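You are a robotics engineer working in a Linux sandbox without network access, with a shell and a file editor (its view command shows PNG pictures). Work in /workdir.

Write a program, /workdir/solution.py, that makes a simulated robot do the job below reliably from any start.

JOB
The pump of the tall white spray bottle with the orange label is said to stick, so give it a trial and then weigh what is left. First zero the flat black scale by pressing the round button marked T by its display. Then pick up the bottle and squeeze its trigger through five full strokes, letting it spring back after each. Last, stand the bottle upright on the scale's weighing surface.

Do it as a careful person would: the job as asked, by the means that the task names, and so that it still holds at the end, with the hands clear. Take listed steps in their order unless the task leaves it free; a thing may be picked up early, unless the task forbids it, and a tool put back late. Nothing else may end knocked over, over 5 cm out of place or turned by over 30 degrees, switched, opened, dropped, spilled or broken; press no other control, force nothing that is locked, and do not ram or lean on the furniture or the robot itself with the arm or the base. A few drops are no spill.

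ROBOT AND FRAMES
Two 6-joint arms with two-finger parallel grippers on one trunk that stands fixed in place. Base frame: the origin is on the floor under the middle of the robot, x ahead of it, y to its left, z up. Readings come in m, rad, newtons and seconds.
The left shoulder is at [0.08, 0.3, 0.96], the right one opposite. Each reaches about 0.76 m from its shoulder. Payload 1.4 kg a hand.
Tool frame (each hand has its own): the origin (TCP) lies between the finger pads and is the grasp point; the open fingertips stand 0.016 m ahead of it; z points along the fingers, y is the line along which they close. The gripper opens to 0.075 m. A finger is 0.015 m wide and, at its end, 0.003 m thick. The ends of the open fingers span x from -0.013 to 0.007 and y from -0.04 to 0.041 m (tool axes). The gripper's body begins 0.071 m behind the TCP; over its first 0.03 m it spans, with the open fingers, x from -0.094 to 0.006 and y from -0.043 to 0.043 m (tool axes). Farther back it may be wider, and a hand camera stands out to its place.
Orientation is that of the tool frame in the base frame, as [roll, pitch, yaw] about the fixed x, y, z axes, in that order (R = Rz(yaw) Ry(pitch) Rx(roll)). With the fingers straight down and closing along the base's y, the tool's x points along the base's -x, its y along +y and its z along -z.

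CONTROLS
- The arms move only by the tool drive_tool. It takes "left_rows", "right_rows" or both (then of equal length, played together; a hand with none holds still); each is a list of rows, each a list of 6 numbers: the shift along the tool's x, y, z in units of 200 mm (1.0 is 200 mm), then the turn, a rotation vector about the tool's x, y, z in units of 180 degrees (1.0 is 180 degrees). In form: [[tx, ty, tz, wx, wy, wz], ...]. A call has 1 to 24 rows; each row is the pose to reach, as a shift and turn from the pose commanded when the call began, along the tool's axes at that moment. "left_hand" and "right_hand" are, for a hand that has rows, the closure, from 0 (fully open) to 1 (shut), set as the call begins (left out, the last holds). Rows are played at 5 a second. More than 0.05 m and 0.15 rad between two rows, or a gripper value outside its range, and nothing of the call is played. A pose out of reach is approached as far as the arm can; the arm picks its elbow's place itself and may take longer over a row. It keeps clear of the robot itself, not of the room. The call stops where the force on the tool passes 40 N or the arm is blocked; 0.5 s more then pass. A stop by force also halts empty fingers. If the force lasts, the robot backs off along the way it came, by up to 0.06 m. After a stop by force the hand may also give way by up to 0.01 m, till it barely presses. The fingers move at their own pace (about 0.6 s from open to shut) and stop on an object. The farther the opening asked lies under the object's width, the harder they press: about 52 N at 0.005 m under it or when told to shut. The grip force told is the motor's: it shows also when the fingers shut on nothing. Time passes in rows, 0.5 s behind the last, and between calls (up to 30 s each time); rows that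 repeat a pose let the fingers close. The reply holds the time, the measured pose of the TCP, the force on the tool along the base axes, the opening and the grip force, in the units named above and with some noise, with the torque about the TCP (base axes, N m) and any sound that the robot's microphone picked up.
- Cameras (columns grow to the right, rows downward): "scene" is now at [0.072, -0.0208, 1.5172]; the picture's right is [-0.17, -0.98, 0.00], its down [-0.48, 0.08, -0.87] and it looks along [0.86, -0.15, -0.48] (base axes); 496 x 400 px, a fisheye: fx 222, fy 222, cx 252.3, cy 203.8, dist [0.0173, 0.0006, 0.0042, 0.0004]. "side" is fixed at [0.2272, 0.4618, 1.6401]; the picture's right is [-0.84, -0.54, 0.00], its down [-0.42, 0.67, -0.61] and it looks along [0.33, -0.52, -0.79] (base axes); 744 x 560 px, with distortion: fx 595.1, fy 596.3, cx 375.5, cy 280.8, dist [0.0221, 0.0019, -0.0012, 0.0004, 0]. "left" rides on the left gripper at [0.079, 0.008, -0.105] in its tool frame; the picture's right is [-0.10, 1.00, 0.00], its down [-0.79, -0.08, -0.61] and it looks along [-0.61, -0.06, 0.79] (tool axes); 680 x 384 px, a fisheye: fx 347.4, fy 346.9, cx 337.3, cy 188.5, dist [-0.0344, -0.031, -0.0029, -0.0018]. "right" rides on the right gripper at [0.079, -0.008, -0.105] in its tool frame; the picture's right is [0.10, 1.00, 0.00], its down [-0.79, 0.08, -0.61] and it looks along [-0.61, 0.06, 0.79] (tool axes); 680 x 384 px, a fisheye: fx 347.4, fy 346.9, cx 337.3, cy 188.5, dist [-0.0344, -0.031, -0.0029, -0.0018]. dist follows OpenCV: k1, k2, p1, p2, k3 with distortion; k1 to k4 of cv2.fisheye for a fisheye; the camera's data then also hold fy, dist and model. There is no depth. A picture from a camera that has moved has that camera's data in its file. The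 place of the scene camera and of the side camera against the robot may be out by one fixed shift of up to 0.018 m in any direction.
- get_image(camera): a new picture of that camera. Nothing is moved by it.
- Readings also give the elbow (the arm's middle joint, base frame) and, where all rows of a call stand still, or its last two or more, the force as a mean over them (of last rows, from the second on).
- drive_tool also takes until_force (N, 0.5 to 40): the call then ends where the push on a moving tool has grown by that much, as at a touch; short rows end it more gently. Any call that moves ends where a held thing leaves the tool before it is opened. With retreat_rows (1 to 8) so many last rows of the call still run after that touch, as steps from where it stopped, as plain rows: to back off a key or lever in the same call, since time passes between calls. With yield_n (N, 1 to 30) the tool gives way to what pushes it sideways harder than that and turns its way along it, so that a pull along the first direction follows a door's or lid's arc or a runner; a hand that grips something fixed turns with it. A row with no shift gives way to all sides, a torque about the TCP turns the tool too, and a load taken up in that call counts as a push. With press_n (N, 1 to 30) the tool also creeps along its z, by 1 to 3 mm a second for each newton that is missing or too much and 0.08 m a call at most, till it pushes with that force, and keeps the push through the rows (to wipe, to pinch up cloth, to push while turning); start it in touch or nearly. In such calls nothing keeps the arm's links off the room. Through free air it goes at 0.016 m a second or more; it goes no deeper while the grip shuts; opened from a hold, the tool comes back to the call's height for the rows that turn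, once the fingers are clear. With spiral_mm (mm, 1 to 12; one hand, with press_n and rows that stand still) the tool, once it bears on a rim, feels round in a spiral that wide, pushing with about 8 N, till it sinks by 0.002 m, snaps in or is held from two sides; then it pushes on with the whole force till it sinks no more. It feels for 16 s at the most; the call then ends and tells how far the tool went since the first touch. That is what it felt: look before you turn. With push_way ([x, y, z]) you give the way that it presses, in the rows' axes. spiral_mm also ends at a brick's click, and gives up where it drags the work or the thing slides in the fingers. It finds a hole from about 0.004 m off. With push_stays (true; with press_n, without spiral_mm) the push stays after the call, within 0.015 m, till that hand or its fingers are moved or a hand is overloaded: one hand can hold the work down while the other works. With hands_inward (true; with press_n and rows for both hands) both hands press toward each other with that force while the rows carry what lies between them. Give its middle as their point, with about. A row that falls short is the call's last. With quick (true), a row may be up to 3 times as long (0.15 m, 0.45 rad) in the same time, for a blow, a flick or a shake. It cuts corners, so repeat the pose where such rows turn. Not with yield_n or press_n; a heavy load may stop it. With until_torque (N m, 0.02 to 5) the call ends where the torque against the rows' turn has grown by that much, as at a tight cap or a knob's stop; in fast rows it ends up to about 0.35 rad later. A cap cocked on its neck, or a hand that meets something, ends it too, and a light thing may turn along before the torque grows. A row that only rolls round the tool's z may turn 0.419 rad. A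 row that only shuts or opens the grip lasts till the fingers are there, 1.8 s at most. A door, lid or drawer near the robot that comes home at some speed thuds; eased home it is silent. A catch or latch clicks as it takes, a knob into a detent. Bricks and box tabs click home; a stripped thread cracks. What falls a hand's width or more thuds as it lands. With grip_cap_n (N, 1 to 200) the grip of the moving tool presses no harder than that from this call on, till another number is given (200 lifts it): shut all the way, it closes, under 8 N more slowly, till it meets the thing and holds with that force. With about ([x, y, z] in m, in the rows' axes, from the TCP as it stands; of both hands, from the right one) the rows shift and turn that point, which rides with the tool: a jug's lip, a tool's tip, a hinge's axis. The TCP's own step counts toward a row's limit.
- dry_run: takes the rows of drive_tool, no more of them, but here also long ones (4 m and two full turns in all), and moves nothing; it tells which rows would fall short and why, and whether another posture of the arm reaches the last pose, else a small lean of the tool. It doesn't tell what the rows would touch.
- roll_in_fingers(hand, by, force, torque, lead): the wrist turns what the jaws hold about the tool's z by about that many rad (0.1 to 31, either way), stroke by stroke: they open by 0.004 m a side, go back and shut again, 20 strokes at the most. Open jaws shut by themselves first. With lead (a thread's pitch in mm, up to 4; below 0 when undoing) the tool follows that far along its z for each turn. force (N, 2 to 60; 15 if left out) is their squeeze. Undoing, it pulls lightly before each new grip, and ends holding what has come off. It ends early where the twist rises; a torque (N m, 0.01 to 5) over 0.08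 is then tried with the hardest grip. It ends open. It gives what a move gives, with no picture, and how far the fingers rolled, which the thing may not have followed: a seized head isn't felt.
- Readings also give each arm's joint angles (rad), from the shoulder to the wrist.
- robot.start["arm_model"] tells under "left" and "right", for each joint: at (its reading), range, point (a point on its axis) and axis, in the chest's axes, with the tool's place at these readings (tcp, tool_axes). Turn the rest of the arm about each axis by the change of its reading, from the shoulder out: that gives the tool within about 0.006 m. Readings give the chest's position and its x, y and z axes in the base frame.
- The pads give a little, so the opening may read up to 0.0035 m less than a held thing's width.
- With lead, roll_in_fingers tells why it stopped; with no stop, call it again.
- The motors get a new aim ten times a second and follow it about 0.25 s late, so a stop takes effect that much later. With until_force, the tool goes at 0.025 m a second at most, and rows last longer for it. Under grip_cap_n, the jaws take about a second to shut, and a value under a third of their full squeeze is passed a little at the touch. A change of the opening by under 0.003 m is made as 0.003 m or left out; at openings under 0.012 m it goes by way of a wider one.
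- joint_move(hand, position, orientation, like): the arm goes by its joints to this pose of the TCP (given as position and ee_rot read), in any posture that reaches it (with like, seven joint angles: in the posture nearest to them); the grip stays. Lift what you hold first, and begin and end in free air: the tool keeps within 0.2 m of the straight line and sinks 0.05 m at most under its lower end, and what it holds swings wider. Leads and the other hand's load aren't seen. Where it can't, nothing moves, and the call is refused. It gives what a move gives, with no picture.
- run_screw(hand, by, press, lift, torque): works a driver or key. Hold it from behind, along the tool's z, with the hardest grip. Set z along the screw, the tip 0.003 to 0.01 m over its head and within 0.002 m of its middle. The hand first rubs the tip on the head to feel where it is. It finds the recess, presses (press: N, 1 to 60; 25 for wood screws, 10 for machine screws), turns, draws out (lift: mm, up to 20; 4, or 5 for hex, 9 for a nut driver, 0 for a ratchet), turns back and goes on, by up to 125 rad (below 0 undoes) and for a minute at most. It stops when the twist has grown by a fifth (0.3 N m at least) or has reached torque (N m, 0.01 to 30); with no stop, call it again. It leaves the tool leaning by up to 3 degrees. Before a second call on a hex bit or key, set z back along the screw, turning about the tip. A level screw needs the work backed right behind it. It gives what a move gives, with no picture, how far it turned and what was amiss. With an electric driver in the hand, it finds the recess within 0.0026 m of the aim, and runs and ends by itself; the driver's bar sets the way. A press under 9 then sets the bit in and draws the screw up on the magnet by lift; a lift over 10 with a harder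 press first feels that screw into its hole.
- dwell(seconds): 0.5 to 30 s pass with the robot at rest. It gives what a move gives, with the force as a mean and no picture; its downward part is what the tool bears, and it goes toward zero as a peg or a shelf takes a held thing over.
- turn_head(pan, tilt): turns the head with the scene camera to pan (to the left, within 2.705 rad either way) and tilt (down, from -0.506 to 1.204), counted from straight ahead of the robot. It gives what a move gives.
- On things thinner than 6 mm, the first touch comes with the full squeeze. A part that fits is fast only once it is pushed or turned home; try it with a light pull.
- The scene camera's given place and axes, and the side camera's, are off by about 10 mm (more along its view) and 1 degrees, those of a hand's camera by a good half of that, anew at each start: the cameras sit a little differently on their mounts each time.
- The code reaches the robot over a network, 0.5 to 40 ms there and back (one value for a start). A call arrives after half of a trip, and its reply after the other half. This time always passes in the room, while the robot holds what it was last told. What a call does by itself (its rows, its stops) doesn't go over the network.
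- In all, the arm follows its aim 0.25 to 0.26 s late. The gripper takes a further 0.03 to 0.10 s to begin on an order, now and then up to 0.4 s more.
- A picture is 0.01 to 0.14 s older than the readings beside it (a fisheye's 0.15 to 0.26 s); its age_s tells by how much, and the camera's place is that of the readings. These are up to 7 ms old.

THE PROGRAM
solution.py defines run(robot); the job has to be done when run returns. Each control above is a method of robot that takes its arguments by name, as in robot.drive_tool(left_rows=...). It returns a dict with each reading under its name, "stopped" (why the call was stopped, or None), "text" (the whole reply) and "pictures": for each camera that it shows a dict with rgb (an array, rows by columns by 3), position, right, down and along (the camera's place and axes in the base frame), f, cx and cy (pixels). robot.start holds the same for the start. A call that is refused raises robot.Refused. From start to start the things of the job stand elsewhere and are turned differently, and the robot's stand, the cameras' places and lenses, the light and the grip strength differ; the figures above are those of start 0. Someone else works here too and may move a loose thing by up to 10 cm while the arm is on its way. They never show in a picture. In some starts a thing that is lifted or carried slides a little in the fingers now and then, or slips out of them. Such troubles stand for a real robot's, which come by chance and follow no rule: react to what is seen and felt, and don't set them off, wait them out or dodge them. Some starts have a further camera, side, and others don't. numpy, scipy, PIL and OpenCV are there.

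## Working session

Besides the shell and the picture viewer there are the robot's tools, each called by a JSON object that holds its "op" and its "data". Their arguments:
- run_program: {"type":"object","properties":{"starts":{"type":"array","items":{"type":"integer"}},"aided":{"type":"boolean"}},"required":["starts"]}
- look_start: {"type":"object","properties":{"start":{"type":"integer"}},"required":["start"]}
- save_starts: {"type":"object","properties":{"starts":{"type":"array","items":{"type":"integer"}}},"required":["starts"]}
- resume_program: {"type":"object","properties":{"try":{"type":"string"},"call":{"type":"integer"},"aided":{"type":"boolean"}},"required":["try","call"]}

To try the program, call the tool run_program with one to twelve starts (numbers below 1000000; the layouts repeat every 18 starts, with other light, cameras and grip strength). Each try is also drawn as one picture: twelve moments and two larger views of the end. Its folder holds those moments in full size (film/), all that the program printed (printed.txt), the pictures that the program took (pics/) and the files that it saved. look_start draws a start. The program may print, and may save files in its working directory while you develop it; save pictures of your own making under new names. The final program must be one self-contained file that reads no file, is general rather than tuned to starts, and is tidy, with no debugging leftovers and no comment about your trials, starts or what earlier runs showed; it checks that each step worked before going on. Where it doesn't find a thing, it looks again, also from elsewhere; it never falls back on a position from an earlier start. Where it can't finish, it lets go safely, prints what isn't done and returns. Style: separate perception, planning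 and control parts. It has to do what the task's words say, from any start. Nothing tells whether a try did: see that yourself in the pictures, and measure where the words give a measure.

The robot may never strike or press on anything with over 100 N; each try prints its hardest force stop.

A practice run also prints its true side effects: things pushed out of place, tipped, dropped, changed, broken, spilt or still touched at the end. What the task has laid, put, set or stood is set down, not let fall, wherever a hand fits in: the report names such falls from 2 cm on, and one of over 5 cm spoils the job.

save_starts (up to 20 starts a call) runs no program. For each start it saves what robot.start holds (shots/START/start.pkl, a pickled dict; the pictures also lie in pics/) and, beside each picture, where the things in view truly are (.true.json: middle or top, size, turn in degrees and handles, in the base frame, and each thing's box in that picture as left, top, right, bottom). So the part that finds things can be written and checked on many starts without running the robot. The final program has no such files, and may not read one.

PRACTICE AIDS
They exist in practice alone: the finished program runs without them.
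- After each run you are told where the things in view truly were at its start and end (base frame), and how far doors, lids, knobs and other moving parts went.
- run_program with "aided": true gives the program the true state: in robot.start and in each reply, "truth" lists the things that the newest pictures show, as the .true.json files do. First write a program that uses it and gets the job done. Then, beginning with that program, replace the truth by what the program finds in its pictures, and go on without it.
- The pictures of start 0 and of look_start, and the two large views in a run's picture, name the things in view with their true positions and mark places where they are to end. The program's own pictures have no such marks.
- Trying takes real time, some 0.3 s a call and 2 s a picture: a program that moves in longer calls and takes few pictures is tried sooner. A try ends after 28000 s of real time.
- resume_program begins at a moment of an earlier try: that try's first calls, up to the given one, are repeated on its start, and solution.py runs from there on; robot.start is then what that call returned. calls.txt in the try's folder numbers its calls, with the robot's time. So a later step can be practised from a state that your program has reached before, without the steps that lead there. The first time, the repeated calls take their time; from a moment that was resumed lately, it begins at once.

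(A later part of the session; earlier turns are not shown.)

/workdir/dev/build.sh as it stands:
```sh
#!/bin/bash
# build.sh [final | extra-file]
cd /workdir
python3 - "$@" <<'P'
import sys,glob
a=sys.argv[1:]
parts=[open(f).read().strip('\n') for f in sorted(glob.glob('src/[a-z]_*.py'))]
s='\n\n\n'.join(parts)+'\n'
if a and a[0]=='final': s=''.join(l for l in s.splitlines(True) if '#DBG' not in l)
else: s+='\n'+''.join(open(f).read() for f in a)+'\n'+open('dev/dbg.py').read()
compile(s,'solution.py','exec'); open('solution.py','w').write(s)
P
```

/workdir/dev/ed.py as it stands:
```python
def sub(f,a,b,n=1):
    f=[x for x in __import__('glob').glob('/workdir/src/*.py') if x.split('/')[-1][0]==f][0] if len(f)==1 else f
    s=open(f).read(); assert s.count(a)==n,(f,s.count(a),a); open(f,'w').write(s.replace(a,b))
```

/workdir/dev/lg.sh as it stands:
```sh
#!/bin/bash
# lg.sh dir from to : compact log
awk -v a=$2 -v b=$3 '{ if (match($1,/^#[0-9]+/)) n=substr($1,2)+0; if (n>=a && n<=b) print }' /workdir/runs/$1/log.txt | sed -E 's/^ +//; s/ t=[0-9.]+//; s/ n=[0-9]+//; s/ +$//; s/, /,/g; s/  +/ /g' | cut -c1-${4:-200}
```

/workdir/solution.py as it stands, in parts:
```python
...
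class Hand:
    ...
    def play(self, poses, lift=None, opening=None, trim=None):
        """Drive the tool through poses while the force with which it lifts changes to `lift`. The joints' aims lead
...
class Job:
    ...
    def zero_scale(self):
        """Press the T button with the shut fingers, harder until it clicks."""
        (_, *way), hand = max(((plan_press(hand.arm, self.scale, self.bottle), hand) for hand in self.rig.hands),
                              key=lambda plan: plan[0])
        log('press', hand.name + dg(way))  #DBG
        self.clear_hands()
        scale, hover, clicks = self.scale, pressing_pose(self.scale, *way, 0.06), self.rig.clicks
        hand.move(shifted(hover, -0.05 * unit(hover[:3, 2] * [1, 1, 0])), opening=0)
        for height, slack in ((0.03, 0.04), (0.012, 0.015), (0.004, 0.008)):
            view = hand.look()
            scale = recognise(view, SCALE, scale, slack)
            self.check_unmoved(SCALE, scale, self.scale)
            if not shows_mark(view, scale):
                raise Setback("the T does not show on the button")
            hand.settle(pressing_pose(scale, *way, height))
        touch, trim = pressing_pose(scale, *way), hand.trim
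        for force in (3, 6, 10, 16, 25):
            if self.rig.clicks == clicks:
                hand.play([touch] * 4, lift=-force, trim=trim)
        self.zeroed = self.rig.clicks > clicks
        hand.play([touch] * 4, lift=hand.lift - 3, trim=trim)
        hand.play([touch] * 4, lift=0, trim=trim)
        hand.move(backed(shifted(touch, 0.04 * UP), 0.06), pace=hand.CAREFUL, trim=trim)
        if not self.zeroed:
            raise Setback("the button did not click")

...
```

```bash
cd /workdir; dev/lg.sh 014_start219 0 45 170 | sed -n '/press/,$p' | head -24; echo; dev/lg.sh 014_start224 0 45 170 | sed -n '/press/,$p' | head -22
```

```text
#15 press left[-24 50]
#16 r p=[337 -297 1058] e=[7 3 8][-0 -1 1] Fz=2 o=75.0
#17 l p=[526 103 952] e=[0 4 1][-1 -0 1] Fz=-1 o=0.0
#18 SEE scale m=0.82 s=1215 [582 89 881] up[0 3] h[-0]
#18 offset [5 13]
#18 mark 1.1029515
#19 l p=[575 91 926] e=[-2 -3 1][0 0 -1] Fz=-1 o=0.0
#20 l p=[578 92 924] e=[1 -1 -1][0 0 -0] Fz=-1 o=0.0
#21 l p=[578 93 925] e=[1 -1 -1][0 0 -0] Fz=-0 o=0.0
#22 SEE scale m=0.79 s=1453 [583 94 882] up[-0 3] h[-0]
#22 offset [6 18]
#22 mark 1.0905228
#23 l p=[575 99 904] e=[-3 2 -5][0 1 0] Fz=-1 o=0.0
#24 l p=[576 98 904] e=[-2 1 -4][0 1 -0] Fz=-1 o=0.0
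#25 l p=[579 98 909] e=[1 0 1][-0 -0 0] Fz=-2 o=0.0
#26 SEE scale m=0.74 s=1493 [583 94 883] up[-0 3] h[-0]
#26 offset [6 18]
#26 mark 1.0294828
#27 l p=[581 97 911] e=[4 -1 9][-0 -1 0] Fz=2 o=0.0
#28 l p=[578 98 900] e=[0 0 -1][-0 -0 0] Fz=2 o=0.0 heard: click
#29 l p=[577 97 898] e=[-1 -0 1][0 -0 -0] Fz=4 o=0.0 L-3.0
#30 l p=[578 97 900] e=[0 -0 3][-0 -0 0] Fz=2 o=0.0
#31 l p=[539 114 968] e=[-2 -1 -15][1 2 0] Fz=-1 o=0.0
#32 l p=[330 300 1058] e=[0 -0 8][0 -1 -0] Fz=2 o=74.7

#15 press left[-27 46]
#16 r p=[338 -300 1054] e=[8 0 4][0 -1 1] Fz=3 o=75.0
#17 l p=[537 75 959] e=[3 2 -4][-0 -0 0] Fz=-1 o=0.0
#18 SEE scale m=0.77 s=1078 [585 42 881] up[-1 -1] h[1]
#18 offset [-0 -6]
#18 mark 0.9074869
#19 l p=[577 42 929] e=[-1 -3 3][-0 0 -0] Fz=1 o=0.0
#20 l p=[579 43 926] e=[0 -1 0][-0 -0 0] Fz=1 o=0.0
#21 SEE scale m=0.73 s=1313 [584 41 882] up[-1 -1] h[1]
#21 offset [-1 -8]
#21 mark 0.94331455
#22 l p=[578 44 911] e=[1 0 3][-0 -0 0] Fz=2 o=0.0
#23 l p=[577 44 904] e=[-1 1 -5][0 0 -0] Fz=-0 o=0.0
#24 l p=[578 44 904] e=[0 1 -4][0 0 -0] Fz=-1 o=0.0
#25 l p=[578 43 906] e=[1 0 -3][0 0 -0] Fz=0 o=0.0
#26 SEE scale m=0.51 s=969 [584 40 884] up[-1 -1] h[1]
#26 offset [-1 -9]
#26 mark 0.7266135
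#27 l p=[578 43 902] e=[-0 1 -0][0 0 0] Fz=1 o=0.0
#28 l p=[577 43 897] e=[-1 1 -1][0 -0 0] Fz=4 o=0.0 L-3.0 heard: click
#29 l p=[576 44 896] e=[-1 1 -2][0 0 -0] Fz=4 o=0.0 L-6.0
#30 l p=[578 43 899] e=[-0 1 2][-0 -0 0] Fz=-1 o=0.0
```

```bash
cd /workdir && python3 - <<'P'
exec(open('dev/ed.py').read())
sub('h','''            if self.rig.clicks == clicks:
                hand.play([touch] * 4, lift=-force, trim=trim)
        self.zeroed = self.rig.clicks > clicks
        hand.play([touch] * 4, lift=hand.lift - 3, trim=trim)
''','''            hand.play([touch] * 4, lift=-force, trim=trim)
            if self.rig.clicks > clicks:
                self.zeroed = True
                hand.play([touch] * 4, lift=-force - 4, trim=trim)
                break
''')
sub('h','"""Press the T button with the shut fingers, harder until it clicks."""','"""Press the T button with the shut fingers, harder until it clicks, and then home."""')
P
dev/build.sh final; awk 'length>120{print FILENAME": "FNR": "length}' solution.py; dev/build.sh
```

```text
(no output)
```

{"op": "run_program", "data": {"starts": [306,307,308,310,311,312,313,315,316]}}

```text
start 306: the program ran to its end; ended at 218 s after 148 calls; force stops 0; side effects: none; picture: runs/015_start306/film.png
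truly, at the start (base frame, m): parts scale tare button middle [0.579, 0.045, 0.879], slid to -0.0 (shut 0.0, open 0.002); spray bottle middle [0.587, -0.079, 0.995], turned 82.0 degrees; spray bottle trigger middle [0.582, -0.116, 1.085], turned to -0.0 degrees (shut 0.0, open 20.0); parts scale pan top [0.683, 0.1, 0.878], turned -90.0 degrees; big nut middle [0.6, 0.48, 0.864], turned -50.0 degrees; long bolt middle [0.641, 0.531, 0.865], turned 20.0 degrees; parts scale middle [0.665, 0.1, 0.869], turned -90.0 degrees; long bolt middle [0.697, 0.568, 0.865], turned -138.0 degrees; right workbench drawer middle [0.779, -0.369, 0.735], slid to 0.0 (shut 0.0, open 0.544); long bolt middle [0.748, 0.518, 0.865], turned -98.0 degrees; wire brush middle [0.806, 0.27, 0.88], turned -88.0 degrees; left workbench drawer middle [0.779, 0.369, 0.735], slid to 0.0 (shut 0.0, open 0.544); vice jaw middle [0.535, 0.7, 0.93], slid to 0.0 (shut 0.0, open 0.08); cross screwdriver middle [0.825, -0.38, 0.875], turned 98.0 degrees
truly, at the end (base frame, m): parts scale tare button middle [0.579, 0.045, 0.879], slid to -0.0 (shut 0.0, open 0.002); spray bottle middle [0.685, 0.101, 1.013], turned 161.0 degrees; spray bottle trigger middle [0.72, 0.089, 1.103], turned to -0.0 degrees (shut 0.0, open 20.0); parts scale pan top [0.683, 0.1, 0.878], turned -90.0 degrees; big nut middle [0.6, 0.48, 0.864], turned -50.0 degrees; long bolt middle [0.641, 0.531, 0.865], turned 20.0 degrees; parts scale middle [0.665, 0.1, 0.869], turned -90.0 degrees
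truly, parts that move: parts scale tare button slides from 0 (shut) to 2 (open) mm: -0 at the start, -0 to 2 on the way, -0 at the end; spray bottle trigger turns from 0 (shut) to 20 (open) degrees: -0 at the start, -0 to 20 on the way, -0 at the end; right workbench drawer slides from 0 (shut) to 544 (open) mm: 0 at the start, 0 to 0 on the way, 0 at the end; left workbench drawer slides from 0 (shut) to 544 (open) mm: 0 at the start, 0 to 0 on the way, 0 at the end; vice jaw slides from 0 (shut) to 80 (open) mm: 0 at the start, 0 to 0 on the way, 0 at the end; vice screw bar turns from 0 (shut) to 200 (open) degrees: 0 at the start, 0 to 0 on the way, 0 at the end; bracket bolt turns from 0 (shut) to 200 (open) degrees: 0 at the start, 0 to 0 on the way, 0 at the end; started nail slides from 0 (shut) to 24 (open) mm: 0 at the start, 0 to 0 on the way, 0 at the end
Done.
calls 148 t=218 cpu=48

start 307: the program ran to its end; ended at 222 s after 151 calls; force stops 0; side effects: none; picture: runs/015_start307/film.png
truly, at the start (base frame, m): parts scale tare button middle [0.579, 0.045, 0.879], slid to -0.0 (shut 0.0, open 0.002); spray bottle middle [0.634, -0.199, 0.995], turned -106.0 degrees; spray bottle trigger middle [0.644, -0.163, 1.085], turned to -0.0 degrees (shut 0.0, open 20.0); parts scale pan top [0.683, 0.1, 0.878], turned -90.0 degrees; big nut middle [0.6, 0.48, 0.864], turned -50.0 degrees; long bolt middle [0.641, 0.531, 0.865], turned 20.0 degrees; parts scale middle [0.665, 0.1, 0.869], turned -90.0 degrees; big nut middle [0.692, 0.505, 0.864], turned -70.0 degrees; big nut middle [0.71, 0.485, 0.864], turned -90.0 degrees; long bolt middle [0.697, 0.568, 0.865], turned -138.0 degrees; long bolt middle [0.748, 0.518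, 0.865], turned -98.0 degrees; wire brush middle [0.806, 0.27, 0.88], turned -88.0 degrees; left workbench drawer middle [0.779, 0.369, 0.735], slid to 0.0 (shut 0.0, open 0.544); right workbench drawer middle [0.779, -0.369, 0.735], slid to 0.0 (shut 0.0, open 0.544); vice jaw middle [0.535, 0.7, 0.93], slid to 0.0 (shut 0.0, open 0.08); cross screwdriver middle [0.825, -0.38, 0.875], turned 98.0 degrees
truly, at the end (base frame, m): parts scale tare button middle [0.579, 0.045, 0.879], slid to -0.0 (shut 0.0, open 0.002); spray bottle middle [0.686, 0.102, 1.013], turned 162.0 degrees; spray bottle trigger middle [0.721, 0.091, 1.103], turned to -0.0 degrees (shut 0.0, open 20.0); parts scale pan top [0.683, 0.1, 0.878], turned -90.0 degrees; big nut middle [0.6, 0.48, 0.864], turned -50.0 degrees; long bolt middle [0.641, 0.531, 0.865], turned 20.0 degrees; parts scale middle [0.665, 0.1, 0.869], turned -90.0 degrees
truly, parts that move: parts scale tare button slides from 0 (shut) to 2 (open) mm: -0 at the start, -0 to 2 on the way, -0 at the end; spray bottle trigger turns from 0 (shut) to 20 (open) degrees: -0 at the start, -0 to 20 on the way, -0 at the end; left workbench drawer slides from 0 (shut) to 544 (open) mm: 0 at the start, 0 to 0 on the way, 0 at the end; right workbench drawer slides from 0 (shut) to 544 (open) mm: 0 at the start, 0 to 0 on the way, 0 at the end; vice jaw slides from 0 (shut) to 80 (open) mm: 0 at the start, 0 to 0 on the way, 0 at the end; vice screw bar turns from 0 (shut) to 200 (open) degrees: 0 at the start, 0 to 0 on the way, 0 at the end; bracket bolt turns from 0 (shut) to 200 (open) degrees: 0 at the start, 0 to 0 on the way, 0 at the end; started screw turns from 0 (shut) to 1656 (open) degrees: 0 at the start, 0 to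 0 on the way, 0 at the end
Done.
calls 151 t=222 cpu=46

start 308: the program ran to its end; ended at 260 s after 163 calls; force stops 0; side effects: none; picture: runs/015_start308/film.png
truly, at the start (base frame, m): parts scale tare button middle [0.529, 0.045, 0.879], slid to -0.0 (shut 0.0, open 0.002); spray bottle middle [0.611, -0.135, 0.995], turned -24.0 degrees; spray bottle trigger middle [0.577, -0.12, 1.085], turned to -0.0 degrees (shut 0.0, open 20.0); parts scale pan top [0.633, 0.1, 0.878], turned -90.0 degrees; big nut middle [0.55, 0.48, 0.864], turned -50.0 degrees; parts scale middle [0.615, 0.1, 0.869], turned -90.0 degrees; long bolt middle [0.591, 0.531, 0.865], turned 20.0 degrees; big nut middle [0.642, 0.505, 0.864], turned -70.0 degrees; big nut middle [0.66, 0.485, 0.864], turned -90.0 degrees; wire brush middle [0.756, 0.27, 0.88], turned -88.0 degrees; right workbench drawer middle [0.729, -0.369, 0.735], slid to 0.0 (shut 0.0, open 0.544); long bolt middle [0.647, 0.568, 0.865], turned -138.0 degrees; left workbench drawer middle [0.729, 0.369, 0.735], slid to 0.0 (shut 0.0, open 0.544); long bolt middle [0.698, 0.518, 0.865], turned -98.0 degrees; cross screwdriver middle [0.775, -0.38, 0.875], turned 98.0 degrees; hammer middle [0.798, -0.09, 0.876], turned -93.0 degrees
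truly, at the end (base frame, m): parts scale tare button middle [0.529, 0.045, 0.879], slid to -0.0 (shut 0.0, open 0.002); spray bottle middle [0.638, 0.098, 1.013], turned 159.0 degrees; spray bottle trigger middle [0.673, 0.085, 1.103], turned to -0.0 degrees (shut 0.0, open 20.0); parts scale pan top [0.633, 0.1, 0.878], turned -90.0 degrees; big nut middle [0.55, 0.48, 0.864], turned -50.0 degrees; long bolt middle [0.591, 0.531, 0.865], turned 20.0 degrees; parts scale middle [0.615, 0.1, 0.869], turned -90.0 degrees; big nut middle [0.642, 0.505, 0.864], turned -70.0 degrees; big nut middle [0.66, 0.485, 0.864], turned -90.0 degrees
truly, parts that move: parts scale tare button slides from 0 (shut) to 2 (open) mm: -0 at the start, -0 to 2 on the way, -0 at the end; spray bottle trigger turns from 0 (shut) to 20 (open) degrees: -0 at the start, -0 to 20 on the way, -0 at the end; right workbench drawer slides from 0 (shut) to 544 (open) mm: 0 at the start, 0 to 0 on the way, 0 at the end; left workbench drawer slides from 0 (shut) to 544 (open) mm: 0 at the start, 0 to 0 on the way, 0 at the end; vice screw bar turns from 0 (shut) to 200 (open) degrees: 0 at the start, 0 to 0 on the way, 0 at the end; vice jaw slides from 0 (shut) to 80 (open) mm: 0 at the start, 0 to 0 on the way, 0 at the end; bracket bolt turns from 0 (shut) to 200 (open) degrees: 0 at the start, 0 to 0 on the way, 0 at the end; started screw turns from 0 (shut) to 1656 (open) degrees: 0 at the start, 0 to 0 on the way, 0 at the end
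Done.
calls 163 t=260 cpu=65

start 310: the program ran to its end; ended at 279 s after 207 calls; force stops 0; side effects: none; picture: runs/015_start310/film.png
truly, at the start (base frame, m): parts scale tare button middle [0.529, 0.045, 0.879], slid to -0.0 (shut 0.0, open 0.002); spray bottle middle [0.566, -0.223, 0.995], turned 33.0 degrees; spray bottle trigger middle [0.535, -0.243, 1.085], turned to -0.0 degrees (shut 0.0, open 20.0); parts scale pan top [0.633, 0.1, 0.878], turned -90.0 degrees; parts scale middle [0.615, 0.1, 0.869], turned -90.0 degrees; long bolt middle [0.591, 0.531, 0.865], turned 20.0 degrees; big nut middle [0.642, 0.505, 0.864], turned -70.0 degrees; big nut middle [0.66, 0.485, 0.864], turned -90.0 degrees; wire brush middle [0.756, 0.27, 0.88], turned -88.0 degrees; long bolt middle [0.647, 0.568, 0.865], turned -138.0 degrees; left workbench drawer middle [0.729, 0.369, 0.735], slid to 0.0 (shut 0.0, open 0.544); right workbench drawer middle [0.729, -0.369, 0.735], slid to 0.0 (shut 0.0, open 0.544); long bolt middle [0.698, 0.518, 0.865], turned -98.0 degrees; cross screwdriver middle [0.775, -0.38, 0.875], turned 98.0 degrees; hammer middle [0.798, -0.09, 0.876], turned -93.0 degrees; long bolt middle [0.732, 0.548, 0.865], turned -76.0 degrees
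truly, at the end (base frame, m): parts scale tare button middle [0.529, 0.045, 0.879], slid to -0.0 (shut 0.0, open 0.002); spray bottle middle [0.649, 0.092, 1.013], turned 163.0 degrees; spray bottle trigger middle [0.684, 0.081, 1.103], turned to -0.0 degrees (shut 0.0, open 20.0); parts scale pan top [0.633, 0.1, 0.878], turned -90.0 degrees; big nut middle [0.55, 0.48, 0.864], turned -50.0 degrees; parts scale middle [0.615, 0.1, 0.869], turned -90.0 degrees; long bolt middle [0.591, 0.531, 0.865], turned 20.0 degrees; big nut middle [0.642, 0.505, 0.864], turned -70.0 degrees; big nut middle [0.66, 0.485, 0.864], turned -90.0 degrees; vice screw bar middle [0.41, 0.7, 0.906], turned to 0.0 degrees (shut 0.0, open 200.0); vice jaw middle [0.485, 0.7, 0.93], slid to 0.0 (shut 0.0, open 0.08)
truly, parts that move: parts scale tare button slides from 0 (shut) to 2 (open) mm: -0 at the start, -0 to 2 on the way, -0 at the end; spray bottle trigger turns from 0 (shut) to 20 (open) degrees: -0 at the start, -0 to 20 on the way, -0 at the end; left workbench drawer slides from 0 (shut) to 544 (open) mm: 0 at the start, 0 to 0 on the way, 0 at the end; right workbench drawer slides from 0 (shut) to 544 (open) mm: 0 at the start, 0 to 0 on the way, 0 at the end; vice screw bar turns from 0 (shut) to 200 (open) degrees: 0 at the start, 0 to 0 on the way, 0 at the end; vice jaw slides from 0 (shut) to 80 (open) mm: 0 at the start, 0 to 0 on the way, 0 at the end; started nail slides from 0 (shut) to 24 (open) mm: 0 at the start, 0 to 0 on the way, 0 at the end; bracket bolt turns from 0 (shut) to 200 (open) degrees: 0 at the start, 0 to 0 on the way, 0 at the end
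Setback: the bottle has slid in the fingers
Done.
calls 207 t=279 cpu=57

start 311: the program ran to its end; ended at 228 s after 152 calls; force stops 0; side effects: none; picture: runs/015_start311/film.png
truly, at the start (base frame, m): parts scale tare button middle [0.529, 0.095, 0.879], slid to -0.0 (shut 0.0, open 0.002); spray bottle middle [0.642, -0.155, 0.995], turned -162.0 degrees; spray bottle trigger middle [0.677, -0.144, 1.085], turned to -0.0 degrees (shut 0.0, open 20.0); parts scale pan top [0.633, 0.15, 0.878], turned -90.0 degrees; parts scale middle [0.615, 0.15, 0.869], turned -90.0 degrees; big nut middle [0.55, 0.53, 0.864], turned -50.0 degrees; long bolt middle [0.591, 0.581, 0.865], turned 20.0 degrees; big nut middle [0.66, 0.535, 0.864], turned -90.0 degrees; big nut middle [0.642, 0.555, 0.864], turned -70.0 degrees; wire brush middle [0.756, 0.32, 0.88], turned -88.0 degrees; right workbench drawer middle [0.729, -0.319, 0.735], slid to 0.0 (shut 0.0, open 0.544); left workbench drawer middle [0.729, 0.419, 0.735], slid to 0.0 (shut 0.0, open 0.544); cross screwdriver middle [0.775, -0.33, 0.875], turned 98.0 degrees; long bolt middle [0.698, 0.568, 0.865], turned -98.0 degrees; long bolt middle [0.647, 0.618, 0.865], turned -138.0 degrees; hammer middle [0.798, -0.04, 0.876], turned -93.0 degrees
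truly, at the end (base frame, m): parts scale tare button middle [0.529, 0.095, 0.879], slid to -0.0 (shut 0.0, open 0.002); spray bottle middle [0.638, 0.153, 1.013], turned 161.0 degrees; spray bottle trigger middle [0.673, 0.141, 1.103], turned to -0.0 degrees (shut 0.0, open 20.0); parts scale pan top [0.633, 0.15, 0.878], turned -90.0 degrees; parts scale middle [0.615, 0.15, 0.869], turned -90.0 degrees; big nut middle [0.55, 0.53, 0.864], turned -50.0 degrees; long bolt middle [0.591, 0.581, 0.865], turned 20.0 degrees; big nut middle [0.642, 0.555, 0.864], turned -70.0 degrees; big nut middle [0.66, 0.535, 0.864], turned -90.0 degrees
truly, parts that move: parts scale tare button slides from 0 (shut) to 2 (open) mm: -0 at the start, -0 to 2 on the way, -0 at the end; spray bottle trigger turns from 0 (shut) to 20 (open) degrees: -0 at the start, -0 to 20 on the way, -0 at the end; right workbench drawer slides from 0 (shut) to 544 (open) mm: 0 at the start, 0 to 0 on the way, 0 at the end; left workbench drawer slides from 0 (shut) to 544 (open) mm: 0 at the start, 0 to 0 on the way, 0 at the end; bracket bolt turns from 0 (shut) to 200 (open) degrees: 0 at the start, 0 to 0 on the way, 0 at the end; started nail slides from 0 (shut) to 24 (open) mm: 0 at the start, 0 to 0 on the way, 0 at the end; started screw turns from 0 (shut) to 1656 (open) degrees: 0 at the start, 0 to 0 on the way, 0 at the end; ultrasonic bath power button slides from 0 (shut) to 2 (open) mm: -0 at the start, -0 to -0 on the way, -0 at the end
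Done.
calls 152 t=228 cpu=56

start 312: the program ran to its end; ended at 219 s after 149 calls; force stops 0; side effects: none; picture: runs/015_start312/film.png
truly, at the start (base frame, m): parts scale tare button middle [0.529, -0.005, 0.879], slid to -0.0 (shut 0.0, open 0.002); spray bottle middle [0.643, -0.188, 0.995], turned 151.0 degrees; spray bottle trigger middle [0.675, -0.206, 1.085], turned to -0.0 degrees (shut 0.0, open 20.0); parts scale pan top [0.633, 0.05, 0.878], turned -90.0 degrees; big nut middle [0.642, 0.455, 0.864], turned -70.0 degrees; big nut middle [0.66, 0.435, 0.864], turned -90.0 degrees; long bolt middle [0.647, 0.518, 0.865], turned -138.0 degrees; parts scale middle [0.615, 0.05, 0.869], turned -90.0 degrees; long bolt middle [0.698, 0.468, 0.865], turned -98.0 degrees; left workbench drawer middle [0.729, 0.319, 0.735], slid to 0.0 (shut 0.0, open 0.544); wire brush middle [0.756, 0.22, 0.88], turned -88.0 degrees; right workbench drawer middle [0.729, -0.419, 0.735], slid to 0.0 (shut 0.0, open 0.544); long bolt middle [0.732, 0.498, 0.865], turned -76.0 degrees; hammer middle [0.798, -0.14, 0.876], turned -93.0 degrees; cross screwdriver middle [0.775, -0.43, 0.875], turned 98.0 degrees; sprocket middle [0.8, 0.46, 0.868], turned -90.0 degrees
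truly, at the end (base frame, m): parts scale tare button middle [0.529, -0.005, 0.879], slid to -0.0 (shut 0.0, open 0.002); spray bottle middle [0.634, 0.051, 1.013], turned 151.0 degrees; spray bottle trigger middle [0.666, 0.033, 1.103], turned to -0.0 degrees (shut 0.0, open 20.0); parts scale pan top [0.633, 0.05, 0.878], turned -90.0 degrees; big nut middle [0.55, 0.43, 0.864], turned -50.0 degrees; long bolt middle [0.591, 0.481, 0.865], turned 20.0 degrees; big nut middle [0.642, 0.455, 0.864], turned -70.0 degrees; big nut middle [0.66, 0.435, 0.864], turned -90.0 degrees; parts scale middle [0.615, 0.05, 0.869], turned -90.0 degrees; long bolt middle [0.647, 0.518, 0.865], turned -138.0 degrees; long bolt middle [0.698, 0.468, 0.865], turned -98.0 degrees
truly, parts that move: parts scale tare button slides from 0 (shut) to 2 (open) mm: -0 at the start, -0 to 2 on the way, -0 at the end; spray bottle trigger turns from 0 (shut) to 20 (open) degrees: -0 at the start, -0 to 20 on the way, -0 at the end; left workbench drawer slides from 0 (shut) to 544 (open) mm: 0 at the start, 0 to 0 on the way, 0 at the end; right workbench drawer slides from 0 (shut) to 544 (open) mm: 0 at the start, 0 to 0 on the way, 0 at the end; vice screw bar turns from 0 (shut) to 200 (open) degrees: 0 at the start, 0 to 0 on the way, 0 at the end; vice jaw slides from 0 (shut) to 80 (open) mm: 0 at the start, 0 to 0 on the way, 0 at the end; bracket bolt turns from 0 (shut) to 200 (open) degrees: 0 at the start, 0 to 0 on the way, 0 at the end; started nail slides from 0 (shut) to 24 (open) mm: 0 at the start, 0 to 0 on the way, 0 at the end
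Done.
calls 149 t=219 cpu=53

start 313: the program ran to its end; ended at 521 s after 296 calls; force stops 0; side effects: none; picture: runs/015_start313/film.png
truly, at the start (base frame, m): parts scale tare button middle [0.579, -0.005, 0.879], slid to -0.0 (shut 0.0, open 0.002); spray bottle middle [0.643, -0.144, 0.995], turned 175.0 degrees; spray bottle trigger middle [0.68, -0.148, 1.085], turned to -0.0 degrees (shut 0.0, open 20.0); parts scale pan top [0.683, 0.05, 0.878], turned -90.0 degrees; big nut middle [0.71, 0.435, 0.864], turned -90.0 degrees; vice screw bar middle [0.46, 0.65, 0.906], turned to 0.0 degrees (shut 0.0, open 200.0); parts scale middle [0.665, 0.05, 0.869], turned -90.0 degrees; long bolt middle [0.697, 0.518, 0.865], turned -138.0 degrees; vice jaw middle [0.535, 0.65, 0.93], slid to 0.0 (shut 0.0, open 0.08); long bolt middle [0.748, 0.468, 0.865], turned -98.0 degrees; left workbench drawer middle [0.779, 0.319, 0.735], slid to 0.0 (shut 0.0, open 0.544); right workbench drawer middle [0.779, -0.419, 0.735], slid to 0.0 (shut 0.0, open 0.544); wire brush middle [0.806, 0.22, 0.88], turned -88.0 degrees; long bolt middle [0.782, 0.498, 0.865], turned -76.0 degrees; hammer middle [0.848, -0.14, 0.876], turned -93.0 degrees
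truly, at the end (base frame, m): parts scale tare button middle [0.579, -0.005, 0.879], slid to -0.0 (shut 0.0, open 0.002); spray bottle middle [0.653, -0.13, 0.995], turned -178.0 degrees; spray bottle trigger middle [0.69, -0.128, 1.085], turned to -0.0 degrees (shut 0.0, open 20.0); parts scale pan top [0.683, 0.05, 0.878], turned -90.0 degrees; big nut middle [0.6, 0.43, 0.864], turned -50.0 degrees; vice screw bar middle [0.46, 0.65, 0.906], turned to 0.0 degrees (shut 0.0, open 200.0); long bolt middle [0.641, 0.481, 0.865], turned 20.0 degrees; vice jaw middle [0.535, 0.65, 0.93], slid to 0.0 (shut 0.0, open 0.08); big nut middle [0.692, 0.455, 0.864], turned -70.0 degrees
truly, parts that move: parts scale tare button slides from 0 (shut) to 2 (open) mm: -0 at the start, -0 to 2 on the way, -0 at the end; spray bottle trigger turns from 0 (shut) to 20 (open) degrees: -0 at the start, -0 to -0 on the way, -0 at the end; vice screw bar turns from 0 (shut) to 200 (open) degrees: 0 at the start, 0 to 0 on the way, 0 at the end; vice jaw slides from 0 (shut) to 80 (open) mm: 0 at the start, 0 to 0 on the way, 0 at the end; left workbench drawer slides from 0 (shut) to 544 (open) mm: 0 at the start, 0 to 0 on the way, 0 at the end; right workbench drawer slides from 0 (shut) to 544 (open) mm: 0 at the start, 0 to 0 on the way, 0 at the end; started nail slides from 0 (shut) to 24 (open) mm: 0 at the start, 0 to 0 on the way, 0 at the end; started screw turns from 0 (shut) to 1656 (open) degrees: 0 at the start, 0 to 0 on the way, 0 at the end
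Setback: the right arm was stopped: stopped in row 4 (right hand): the arm was blocked; the commanded pose is now the measured one
Setback: the right arm was stopped: stopped in row 4 (right hand): the arm was blocked; the commanded pose is now the measured one
Setback: the right arm was stopped: stopped in row 2 (right hand): the arm was blocked; the commanded pose is now the measured one
Setback: the bottle is not where it was expected
Setback: the bottle is not where it was expected
Setback: the right arm was stopped: stopped in row 4 (right hand): the arm was blocked; the commanded pose is now the measured one
Setback: the right arm was stopped: stopped in row 4 (right hand): the arm was blocked; the commanded pose is now the measured one
Setback: the right arm was stopped: stopped in row 4 (right hand): the arm was blocked; the commanded pose is now the measured one
Setback: the right arm was stopped: stopped in row 4 (right hand): the held thing left the tool; the commanded pose is now the measured one
Setback: the bottle is not where it was expected
Not done: 5 strokes of the trigger, standing the bottle on the scale
calls 296 t=520 cpu=198

start 315: the program ran to its end; ended at 581 s after 381 calls; force stops 0; side effects: none; picture: runs/015_start315/film.png
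truly, at the start (base frame, m): parts scale tare button middle [0.579, 0.095, 0.879], slid to -0.0 (shut 0.0, open 0.002); spray bottle middle [0.591, -0.103, 0.995], turned -137.0 degrees; spray bottle trigger middle [0.618, -0.078, 1.085], turned to -0.0 degrees (shut 0.0, open 20.0); parts scale pan top [0.683, 0.15, 0.878], turned -90.0 degrees; big nut middle [0.6, 0.53, 0.864], turned -50.0 degrees; parts scale middle [0.665, 0.15, 0.869], turned -90.0 degrees; long bolt middle [0.641, 0.581, 0.865], turned 20.0 degrees; big nut middle [0.692, 0.555, 0.864], turned -70.0 degrees; big nut middle [0.71, 0.535, 0.864], turned -90.0 degrees; wire brush middle [0.806, 0.32, 0.88], turned -88.0 degrees; right workbench drawer middle [0.779, -0.319, 0.735], slid to 0.0 (shut 0.0, open 0.544); left workbench drawer middle [0.779, 0.419, 0.735], slid to 0.0 (shut 0.0, open 0.544); cross screwdriver middle [0.825, -0.33, 0.875], turned 98.0 degrees; long bolt middle [0.697, 0.618, 0.865], turned -138.0 degrees; long bolt middle [0.748, 0.568, 0.865], turned -98.0 degrees
truly, at the end (base frame, m): parts scale tare button middle [0.579, 0.095, 0.879], slid to -0.0 (shut 0.0, open 0.002); spray bottle middle [0.578, -0.105, 0.995], turned 154.0 degrees; spray bottle trigger middle [0.611, -0.122, 1.085], turned to -0.0 degrees (shut 0.0, open 20.0); parts scale pan top [0.683, 0.15, 0.878], turned -90.0 degrees; big nut middle [0.6, 0.53, 0.864], turned -50.0 degrees; parts scale middle [0.665, 0.15, 0.869], turned -90.0 degrees
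truly, parts that move: parts scale tare button slides from 0 (shut) to 2 (open) mm: -0 at the start, -0 to 2 on the way, -0 at the end; spray bottle trigger turns from 0 (shut) to 20 (open) degrees: -0 at the start, -0 to -0 on the way, -0 at the end; right workbench drawer slides from 0 (shut) to 544 (open) mm: 0 at the start, 0 to 0 on the way, 0 at the end; left workbench drawer slides from 0 (shut) to 544 (open) mm: 0 at the start, 0 to 0 on the way, 0 at the end; bracket bolt turns from 0 (shut) to 200 (open) degrees: 0 at the start, 0 to 0 on the way, 0 at the end; started nail slides from 0 (shut) to 24 (open) mm: 0 at the start, 0 to 0 on the way, 0 at the end; started screw turns from 0 (shut) to 1656 (open) degrees: 0 at the start, 0 to 0 on the way, 0 at the end
Setback: the left arm was stopped: stopped in row 4 (left hand): the arm was blocked; the commanded pose is now the measured one
Setback: the left arm was stopped: stopped in row 4 (left hand): the arm was blocked; the commanded pose is now the measured one
Setback: the left arm was stopped: stopped in row 4 (left hand): the arm was blocked; the commanded pose is now the measured one
Setback: the left arm was stopped: stopped in row 4 (left hand): the arm was blocked; the commanded pose is now the measured one
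Setback: the left arm was stopped: stopped in row 4 (left hand): the arm was blocked; the commanded pose is now the measured one
Setback: the left arm was stopped: stopped in row 4 (left hand): the arm was blocked; the commanded pose is now the measured one
Setback: the left arm was stopped: stopped in row 4 (left hand): the held thing left the tool; the commanded pose is now the measured one
Setback: the left arm was stopped: stopped in row 4 (left hand): the held thing left the tool; the commanded pose is now the measured one
Setback: the left arm was stopped: stopped in row 4 (left hand): the arm was blocked; the commanded pose is now the measured one
Setback: the left arm was stopped: stopped in row 4 (left hand): the arm was blocked; the commanded pose is now the measured one
Not done: 5 strokes of the trigger, standing the bottle on the scale
calls 381 t=581 cpu=133

start 316: the program ran to its end; ended at 237 s after 152 calls; force stops 0; side effects: none; picture: runs/015_start316/film.png
truly, at the start (base frame, m): parts scale tare button middle [0.579, -0.005, 0.879], slid to -0.0 (shut 0.0, open 0.002); spray bottle middle [0.644, -0.172, 0.995], turned -151.0 degrees; spray bottle trigger middle [0.676, -0.154, 1.085], turned to -0.0 degrees (shut 0.0, open 20.0); parts scale pan top [0.683, 0.05, 0.878], turned -90.0 degrees; big nut middle [0.71, 0.435, 0.864], turned -90.0 degrees; parts scale middle [0.665, 0.05, 0.869], turned -90.0 degrees; long bolt middle [0.697, 0.518, 0.865], turned -138.0 degrees; vice jaw middle [0.535, 0.65, 0.93], slid to 0.0 (shut 0.0, open 0.08); long bolt middle [0.748, 0.468, 0.865], turned -98.0 degrees; left workbench drawer middle [0.779, 0.319, 0.735], slid to 0.0 (shut 0.0, open 0.544); wire brush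 middle [0.806, 0.22, 0.88], turned -88.0 degrees; right workbench drawer middle [0.779, -0.419, 0.735], slid to 0.0 (shut 0.0, open 0.544); long bolt middle [0.782, 0.498, 0.865], turned -76.0 degrees; hammer middle [0.848, -0.14, 0.876], turned -93.0 degrees
truly, at the end (base frame, m): parts scale tare button middle [0.579, -0.005, 0.879], slid to -0.0 (shut 0.0, open 0.002); spray bottle middle [0.689, 0.051, 1.013], turned 160.0 degrees; spray bottle trigger middle [0.723, 0.039, 1.103], turned to -0.0 degrees (shut 0.0, open 20.0); parts scale pan top [0.683, 0.05, 0.878], turned -90.0 degrees; big nut middle [0.6, 0.43, 0.864], turned -50.0 degrees; long bolt middle [0.641, 0.481, 0.865], turned 20.0 degrees; vice jaw middle [0.535, 0.65, 0.93], slid to 0.0 (shut 0.0, open 0.08); big nut middle [0.692, 0.455, 0.864], turned -70.0 degrees; big nut middle [0.71, 0.435, 0.864], turned -90.0 degrees
truly, parts that move: parts scale tare button slides from 0 (shut) to 2 (open) mm: -0 at the start, -0 to 2 on the way, -0 at the end; spray bottle trigger turns from 0 (shut) to 20 (open) degrees: -0 at the start, -0 to 20 on the way, -0 at the end; vice jaw slides from 0 (shut) to 80 (open) mm: 0 at the start, 0 to 0 on the way, 0 at the end; left workbench drawer slides from 0 (shut) to 544 (open) mm: 0 at the start, 0 to 0 on the way, 0 at the end; right workbench drawer slides from 0 (shut) to 544 (open) mm: 0 at the start, 0 to 0 on the way, 0 at the end; vice screw bar turns from 0 (shut) to 200 (open) degrees: 0 at the start, 0 to 0 on the way, 0 at the end; bracket bolt turns from 0 (shut) to 200 (open) degrees: 0 at the start, 0 to 0 on the way, 0 at the end; started screw turns from 0 (shut) to 1656 (open) degrees: 0 at the start, 0 to 0 on the way, 0 at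 the end
Done.
calls 152 t=237 cpu=58
```

```bash
cd /workdir; cp solution.py dev/sol_015.py; dev/lg.sh 015_start315 0 400 150 | grep -n -B14 -m2 "SETBACK" | sed -E 's/stopped in row ([0-9]+).*/STOP\1/' | cut -c1-130
```

```text
83-#73 l p=[571 -88 1132] e=[1 0 -2][-0 0 0] Fz=0 o=75.1
84-#74 l p=[571 -87 1132] e=[1 0 -2][0 0 0] Fz=0 o=75.1
85-#75 SEE bottle m=0.37 s=303 [578 -96 1082] up[-4 6] h[-16]
86-#75 tcp in bottle [-4 2 251][0 0 -1]
87-#75 offset [0 -3]
88-#76 l p=[570 -88 1132] e=[-0 -1 0][0 -0 -0] Fz=1 o=24.1
89-#77 SEE bottle m=0.46 s=261 [578 -95 1082] up[-5 6] h[-16]
90-#77 held [-4 1 251][1 0 -1]
91-#78 l p=[570 -89 1134] e=[-1 -1 2][-0 -0 -0] Fz=-2 o=24.1 L4.0
92-#79 l p=[570 -88 1135] e=[-1 -0 3][-0 -0 -0] Fz=-4 o=24.1 L5.5
93-#80 l p=[570 -88 1136] e=[-0 0 4][-0 -1 -0] Fz=-6 o=24.1 L7.0
94-#81 l p=[570 -88 1138] e=[-1 -0 6][-0 -1 -0] Fz=-6 o=24.1 L8.5
95-#82 l p=[569 -88 1142] e=[-1 0 11][-1 -2 -0] Fz=-8 o=24.1 L10.0
96-#83 l p=[569 -90 1132] e=[-1 -2 1][-0 -0 -0] Fz=-1 o=24.1 L11.5 STOP4
97:#83 SETBACK the left arm was stopped: STOP4
--
121-#106 l p=[570 -85 1136] e=[1 3 3][0 -0 1] Fz=-1 o=74.7
122-#107 l p=[570 -88 1134] e=[1 -0 -0][0 0 0] Fz=1 o=74.7
123-#108 SEE bottle m=0.36 s=295 [578 -97 1082] up[-5 6] h[-19]
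124-#108 tcp in bottle [-4 2 252][-2 1 -0]
125-#108 offset [1 -4]
126-#109 l p=[570 -88 1133] e=[0 -1 -1][-0 0 -0] Fz=1 o=24.1
127-#110 SEE bottle m=0.42 s=244 [578 -96 1082] up[-4 6] h[-18]
128-#110 held [-4 0 252][-1 1 -1]
129-#111 l p=[569 -90 1136] e=[-1 -1 3][-0 -0 -0] Fz=-2 o=24.1 L4.0
130-#112 l p=[570 -88 1137] e=[-0 0 4][-0 -1 -0] Fz=-5 o=24.1 L5.5
131-#113 l p=[569 -89 1138] e=[-1 -1 5][-0 -1 -0] Fz=-4 o=24.1 L7.0
132-#114 l p=[569 -90 1139] e=[-2 -1 6][-1 -1 -0] Fz=-7 o=24.1 L8.5
133-#115 l p=[568 -90 1145] e=[-3 -2 12][-2 -2 -1] Fz=-8 o=24.1 L10.0
134-#116 l p=[568 -91 1134] e=[-2 -3 2][-1 -0 -1] Fz=-1 o=23.7 L11.5 STOP4
135:#116 SETBACK the left arm was stopped: STOP4
```

```bash
cd /workdir && dev/lg.sh 015_start313 0 400 150 | grep -B9 -m3 "SETBACK" | sed -E 's/stopped in row ([0-9]+).*/STOP\1/' | cut -c1-130
```

```text
#48 r p=[621 -145 1142] e=[0 -1 -1][-0 0 0] Fz=2 o=23.9
#49 SEE bottle m=0.42 s=256 [630 -143 1091] up[-3 -2] h[-7]
#49 held [-6 -1 252][-5 -2 0]
#50 r p=[621 -146 1145] e=[1 -2 3][0 -0 0] Fz=-1 o=23.8 L4.0
#51 r p=[621 -146 1146] e=[1 -1 3][0 -1 0] Fz=-2 o=23.8 L5.5
#52 r p=[621 -146 1147] e=[0 -1 5][0 -1 0] Fz=-6 o=23.8 L7.0
#53 r p=[621 -145 1148] e=[0 -0 6][0 -1 1] Fz=-7 o=23.8 L8.5
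#54 r p=[622 -146 1152] e=[1 -1 10][0 -2 0] Fz=-12 o=23.8 L10.0
#55 r p=[621 -144 1143] e=[1 1 1][0 -1 1] Fz=-1 o=23.9 L11.5 STOP4
#55 SETBACK the right arm was stopped: STOP4
--
#83 r p=[622 -146 1142] e=[0 1 0][0 0 0] Fz=-0 o=23.9
#84 SEE bottle m=0.44 s=259 [630 -143 1091] up[-4 -3] h[0]
#84 held [-4 -1 251][0 -1 0]
#85 r p=[621 -144 1144] e=[-1 2 3][0 -0 0] Fz=-1 o=23.9 L4.0
#86 r p=[622 -146 1145] e=[-0 -0 4][0 -0 -0] Fz=-6 o=23.9 L5.5
#87 r p=[622 -145 1146] e=[-0 1 5][0 -1 0] Fz=-5 o=23.9 L7.0
#88 r p=[622 -145 1148] e=[-0 1 6][0 -1 0] Fz=-6 o=23.9 L8.5
#89 r p=[623 -145 1155] e=[1 1 13][1 -2 0] Fz=-7 o=23.9 L10.0
#90 r p=[622 -143 1142] e=[0 3 1][-0 -0 1] Fz=-1 o=23.9 L11.5 STOP4
#90 SETBACK the right arm was stopped: STOP4
--
#117 r p=[621 -144 1145] e=[0 0 1][-0 -0 -0] Fz=0 o=23.9
#118 SEE bottle m=0.42 s=245 [629 -141 1091] up[-3 -2] h[2]
#118 held [-5 -0 254][0 -2 0]
#119 r p=[621 -143 1148] e=[-0 0 3][0 -0 -0] Fz=-1 o=23.9 L4.0
#120 r p=[620 -143 1149] e=[-1 1 4][0 -0 -0] Fz=-5 o=23.9 L5.5
#121 r p=[621 -143 1150] e=[-0 1 5][0 -1 -0] Fz=-4 o=23.9 L7.0
#122 r p=[621 -143 1151] e=[-0 0 7][0 -1 -0] Fz=-7 o=23.9 L8.5
#123 r p=[621 -143 1159] e=[-0 1 14][1 -2 -0] Fz=-9 o=23.9 L10.0
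#124 r p=[622 -143 1146] e=[1 0 -24][-1 4 0] Fz=-1 o=23.8 L10.0 STOP2
#124 SETBACK the right arm was stopped: STOP2
```

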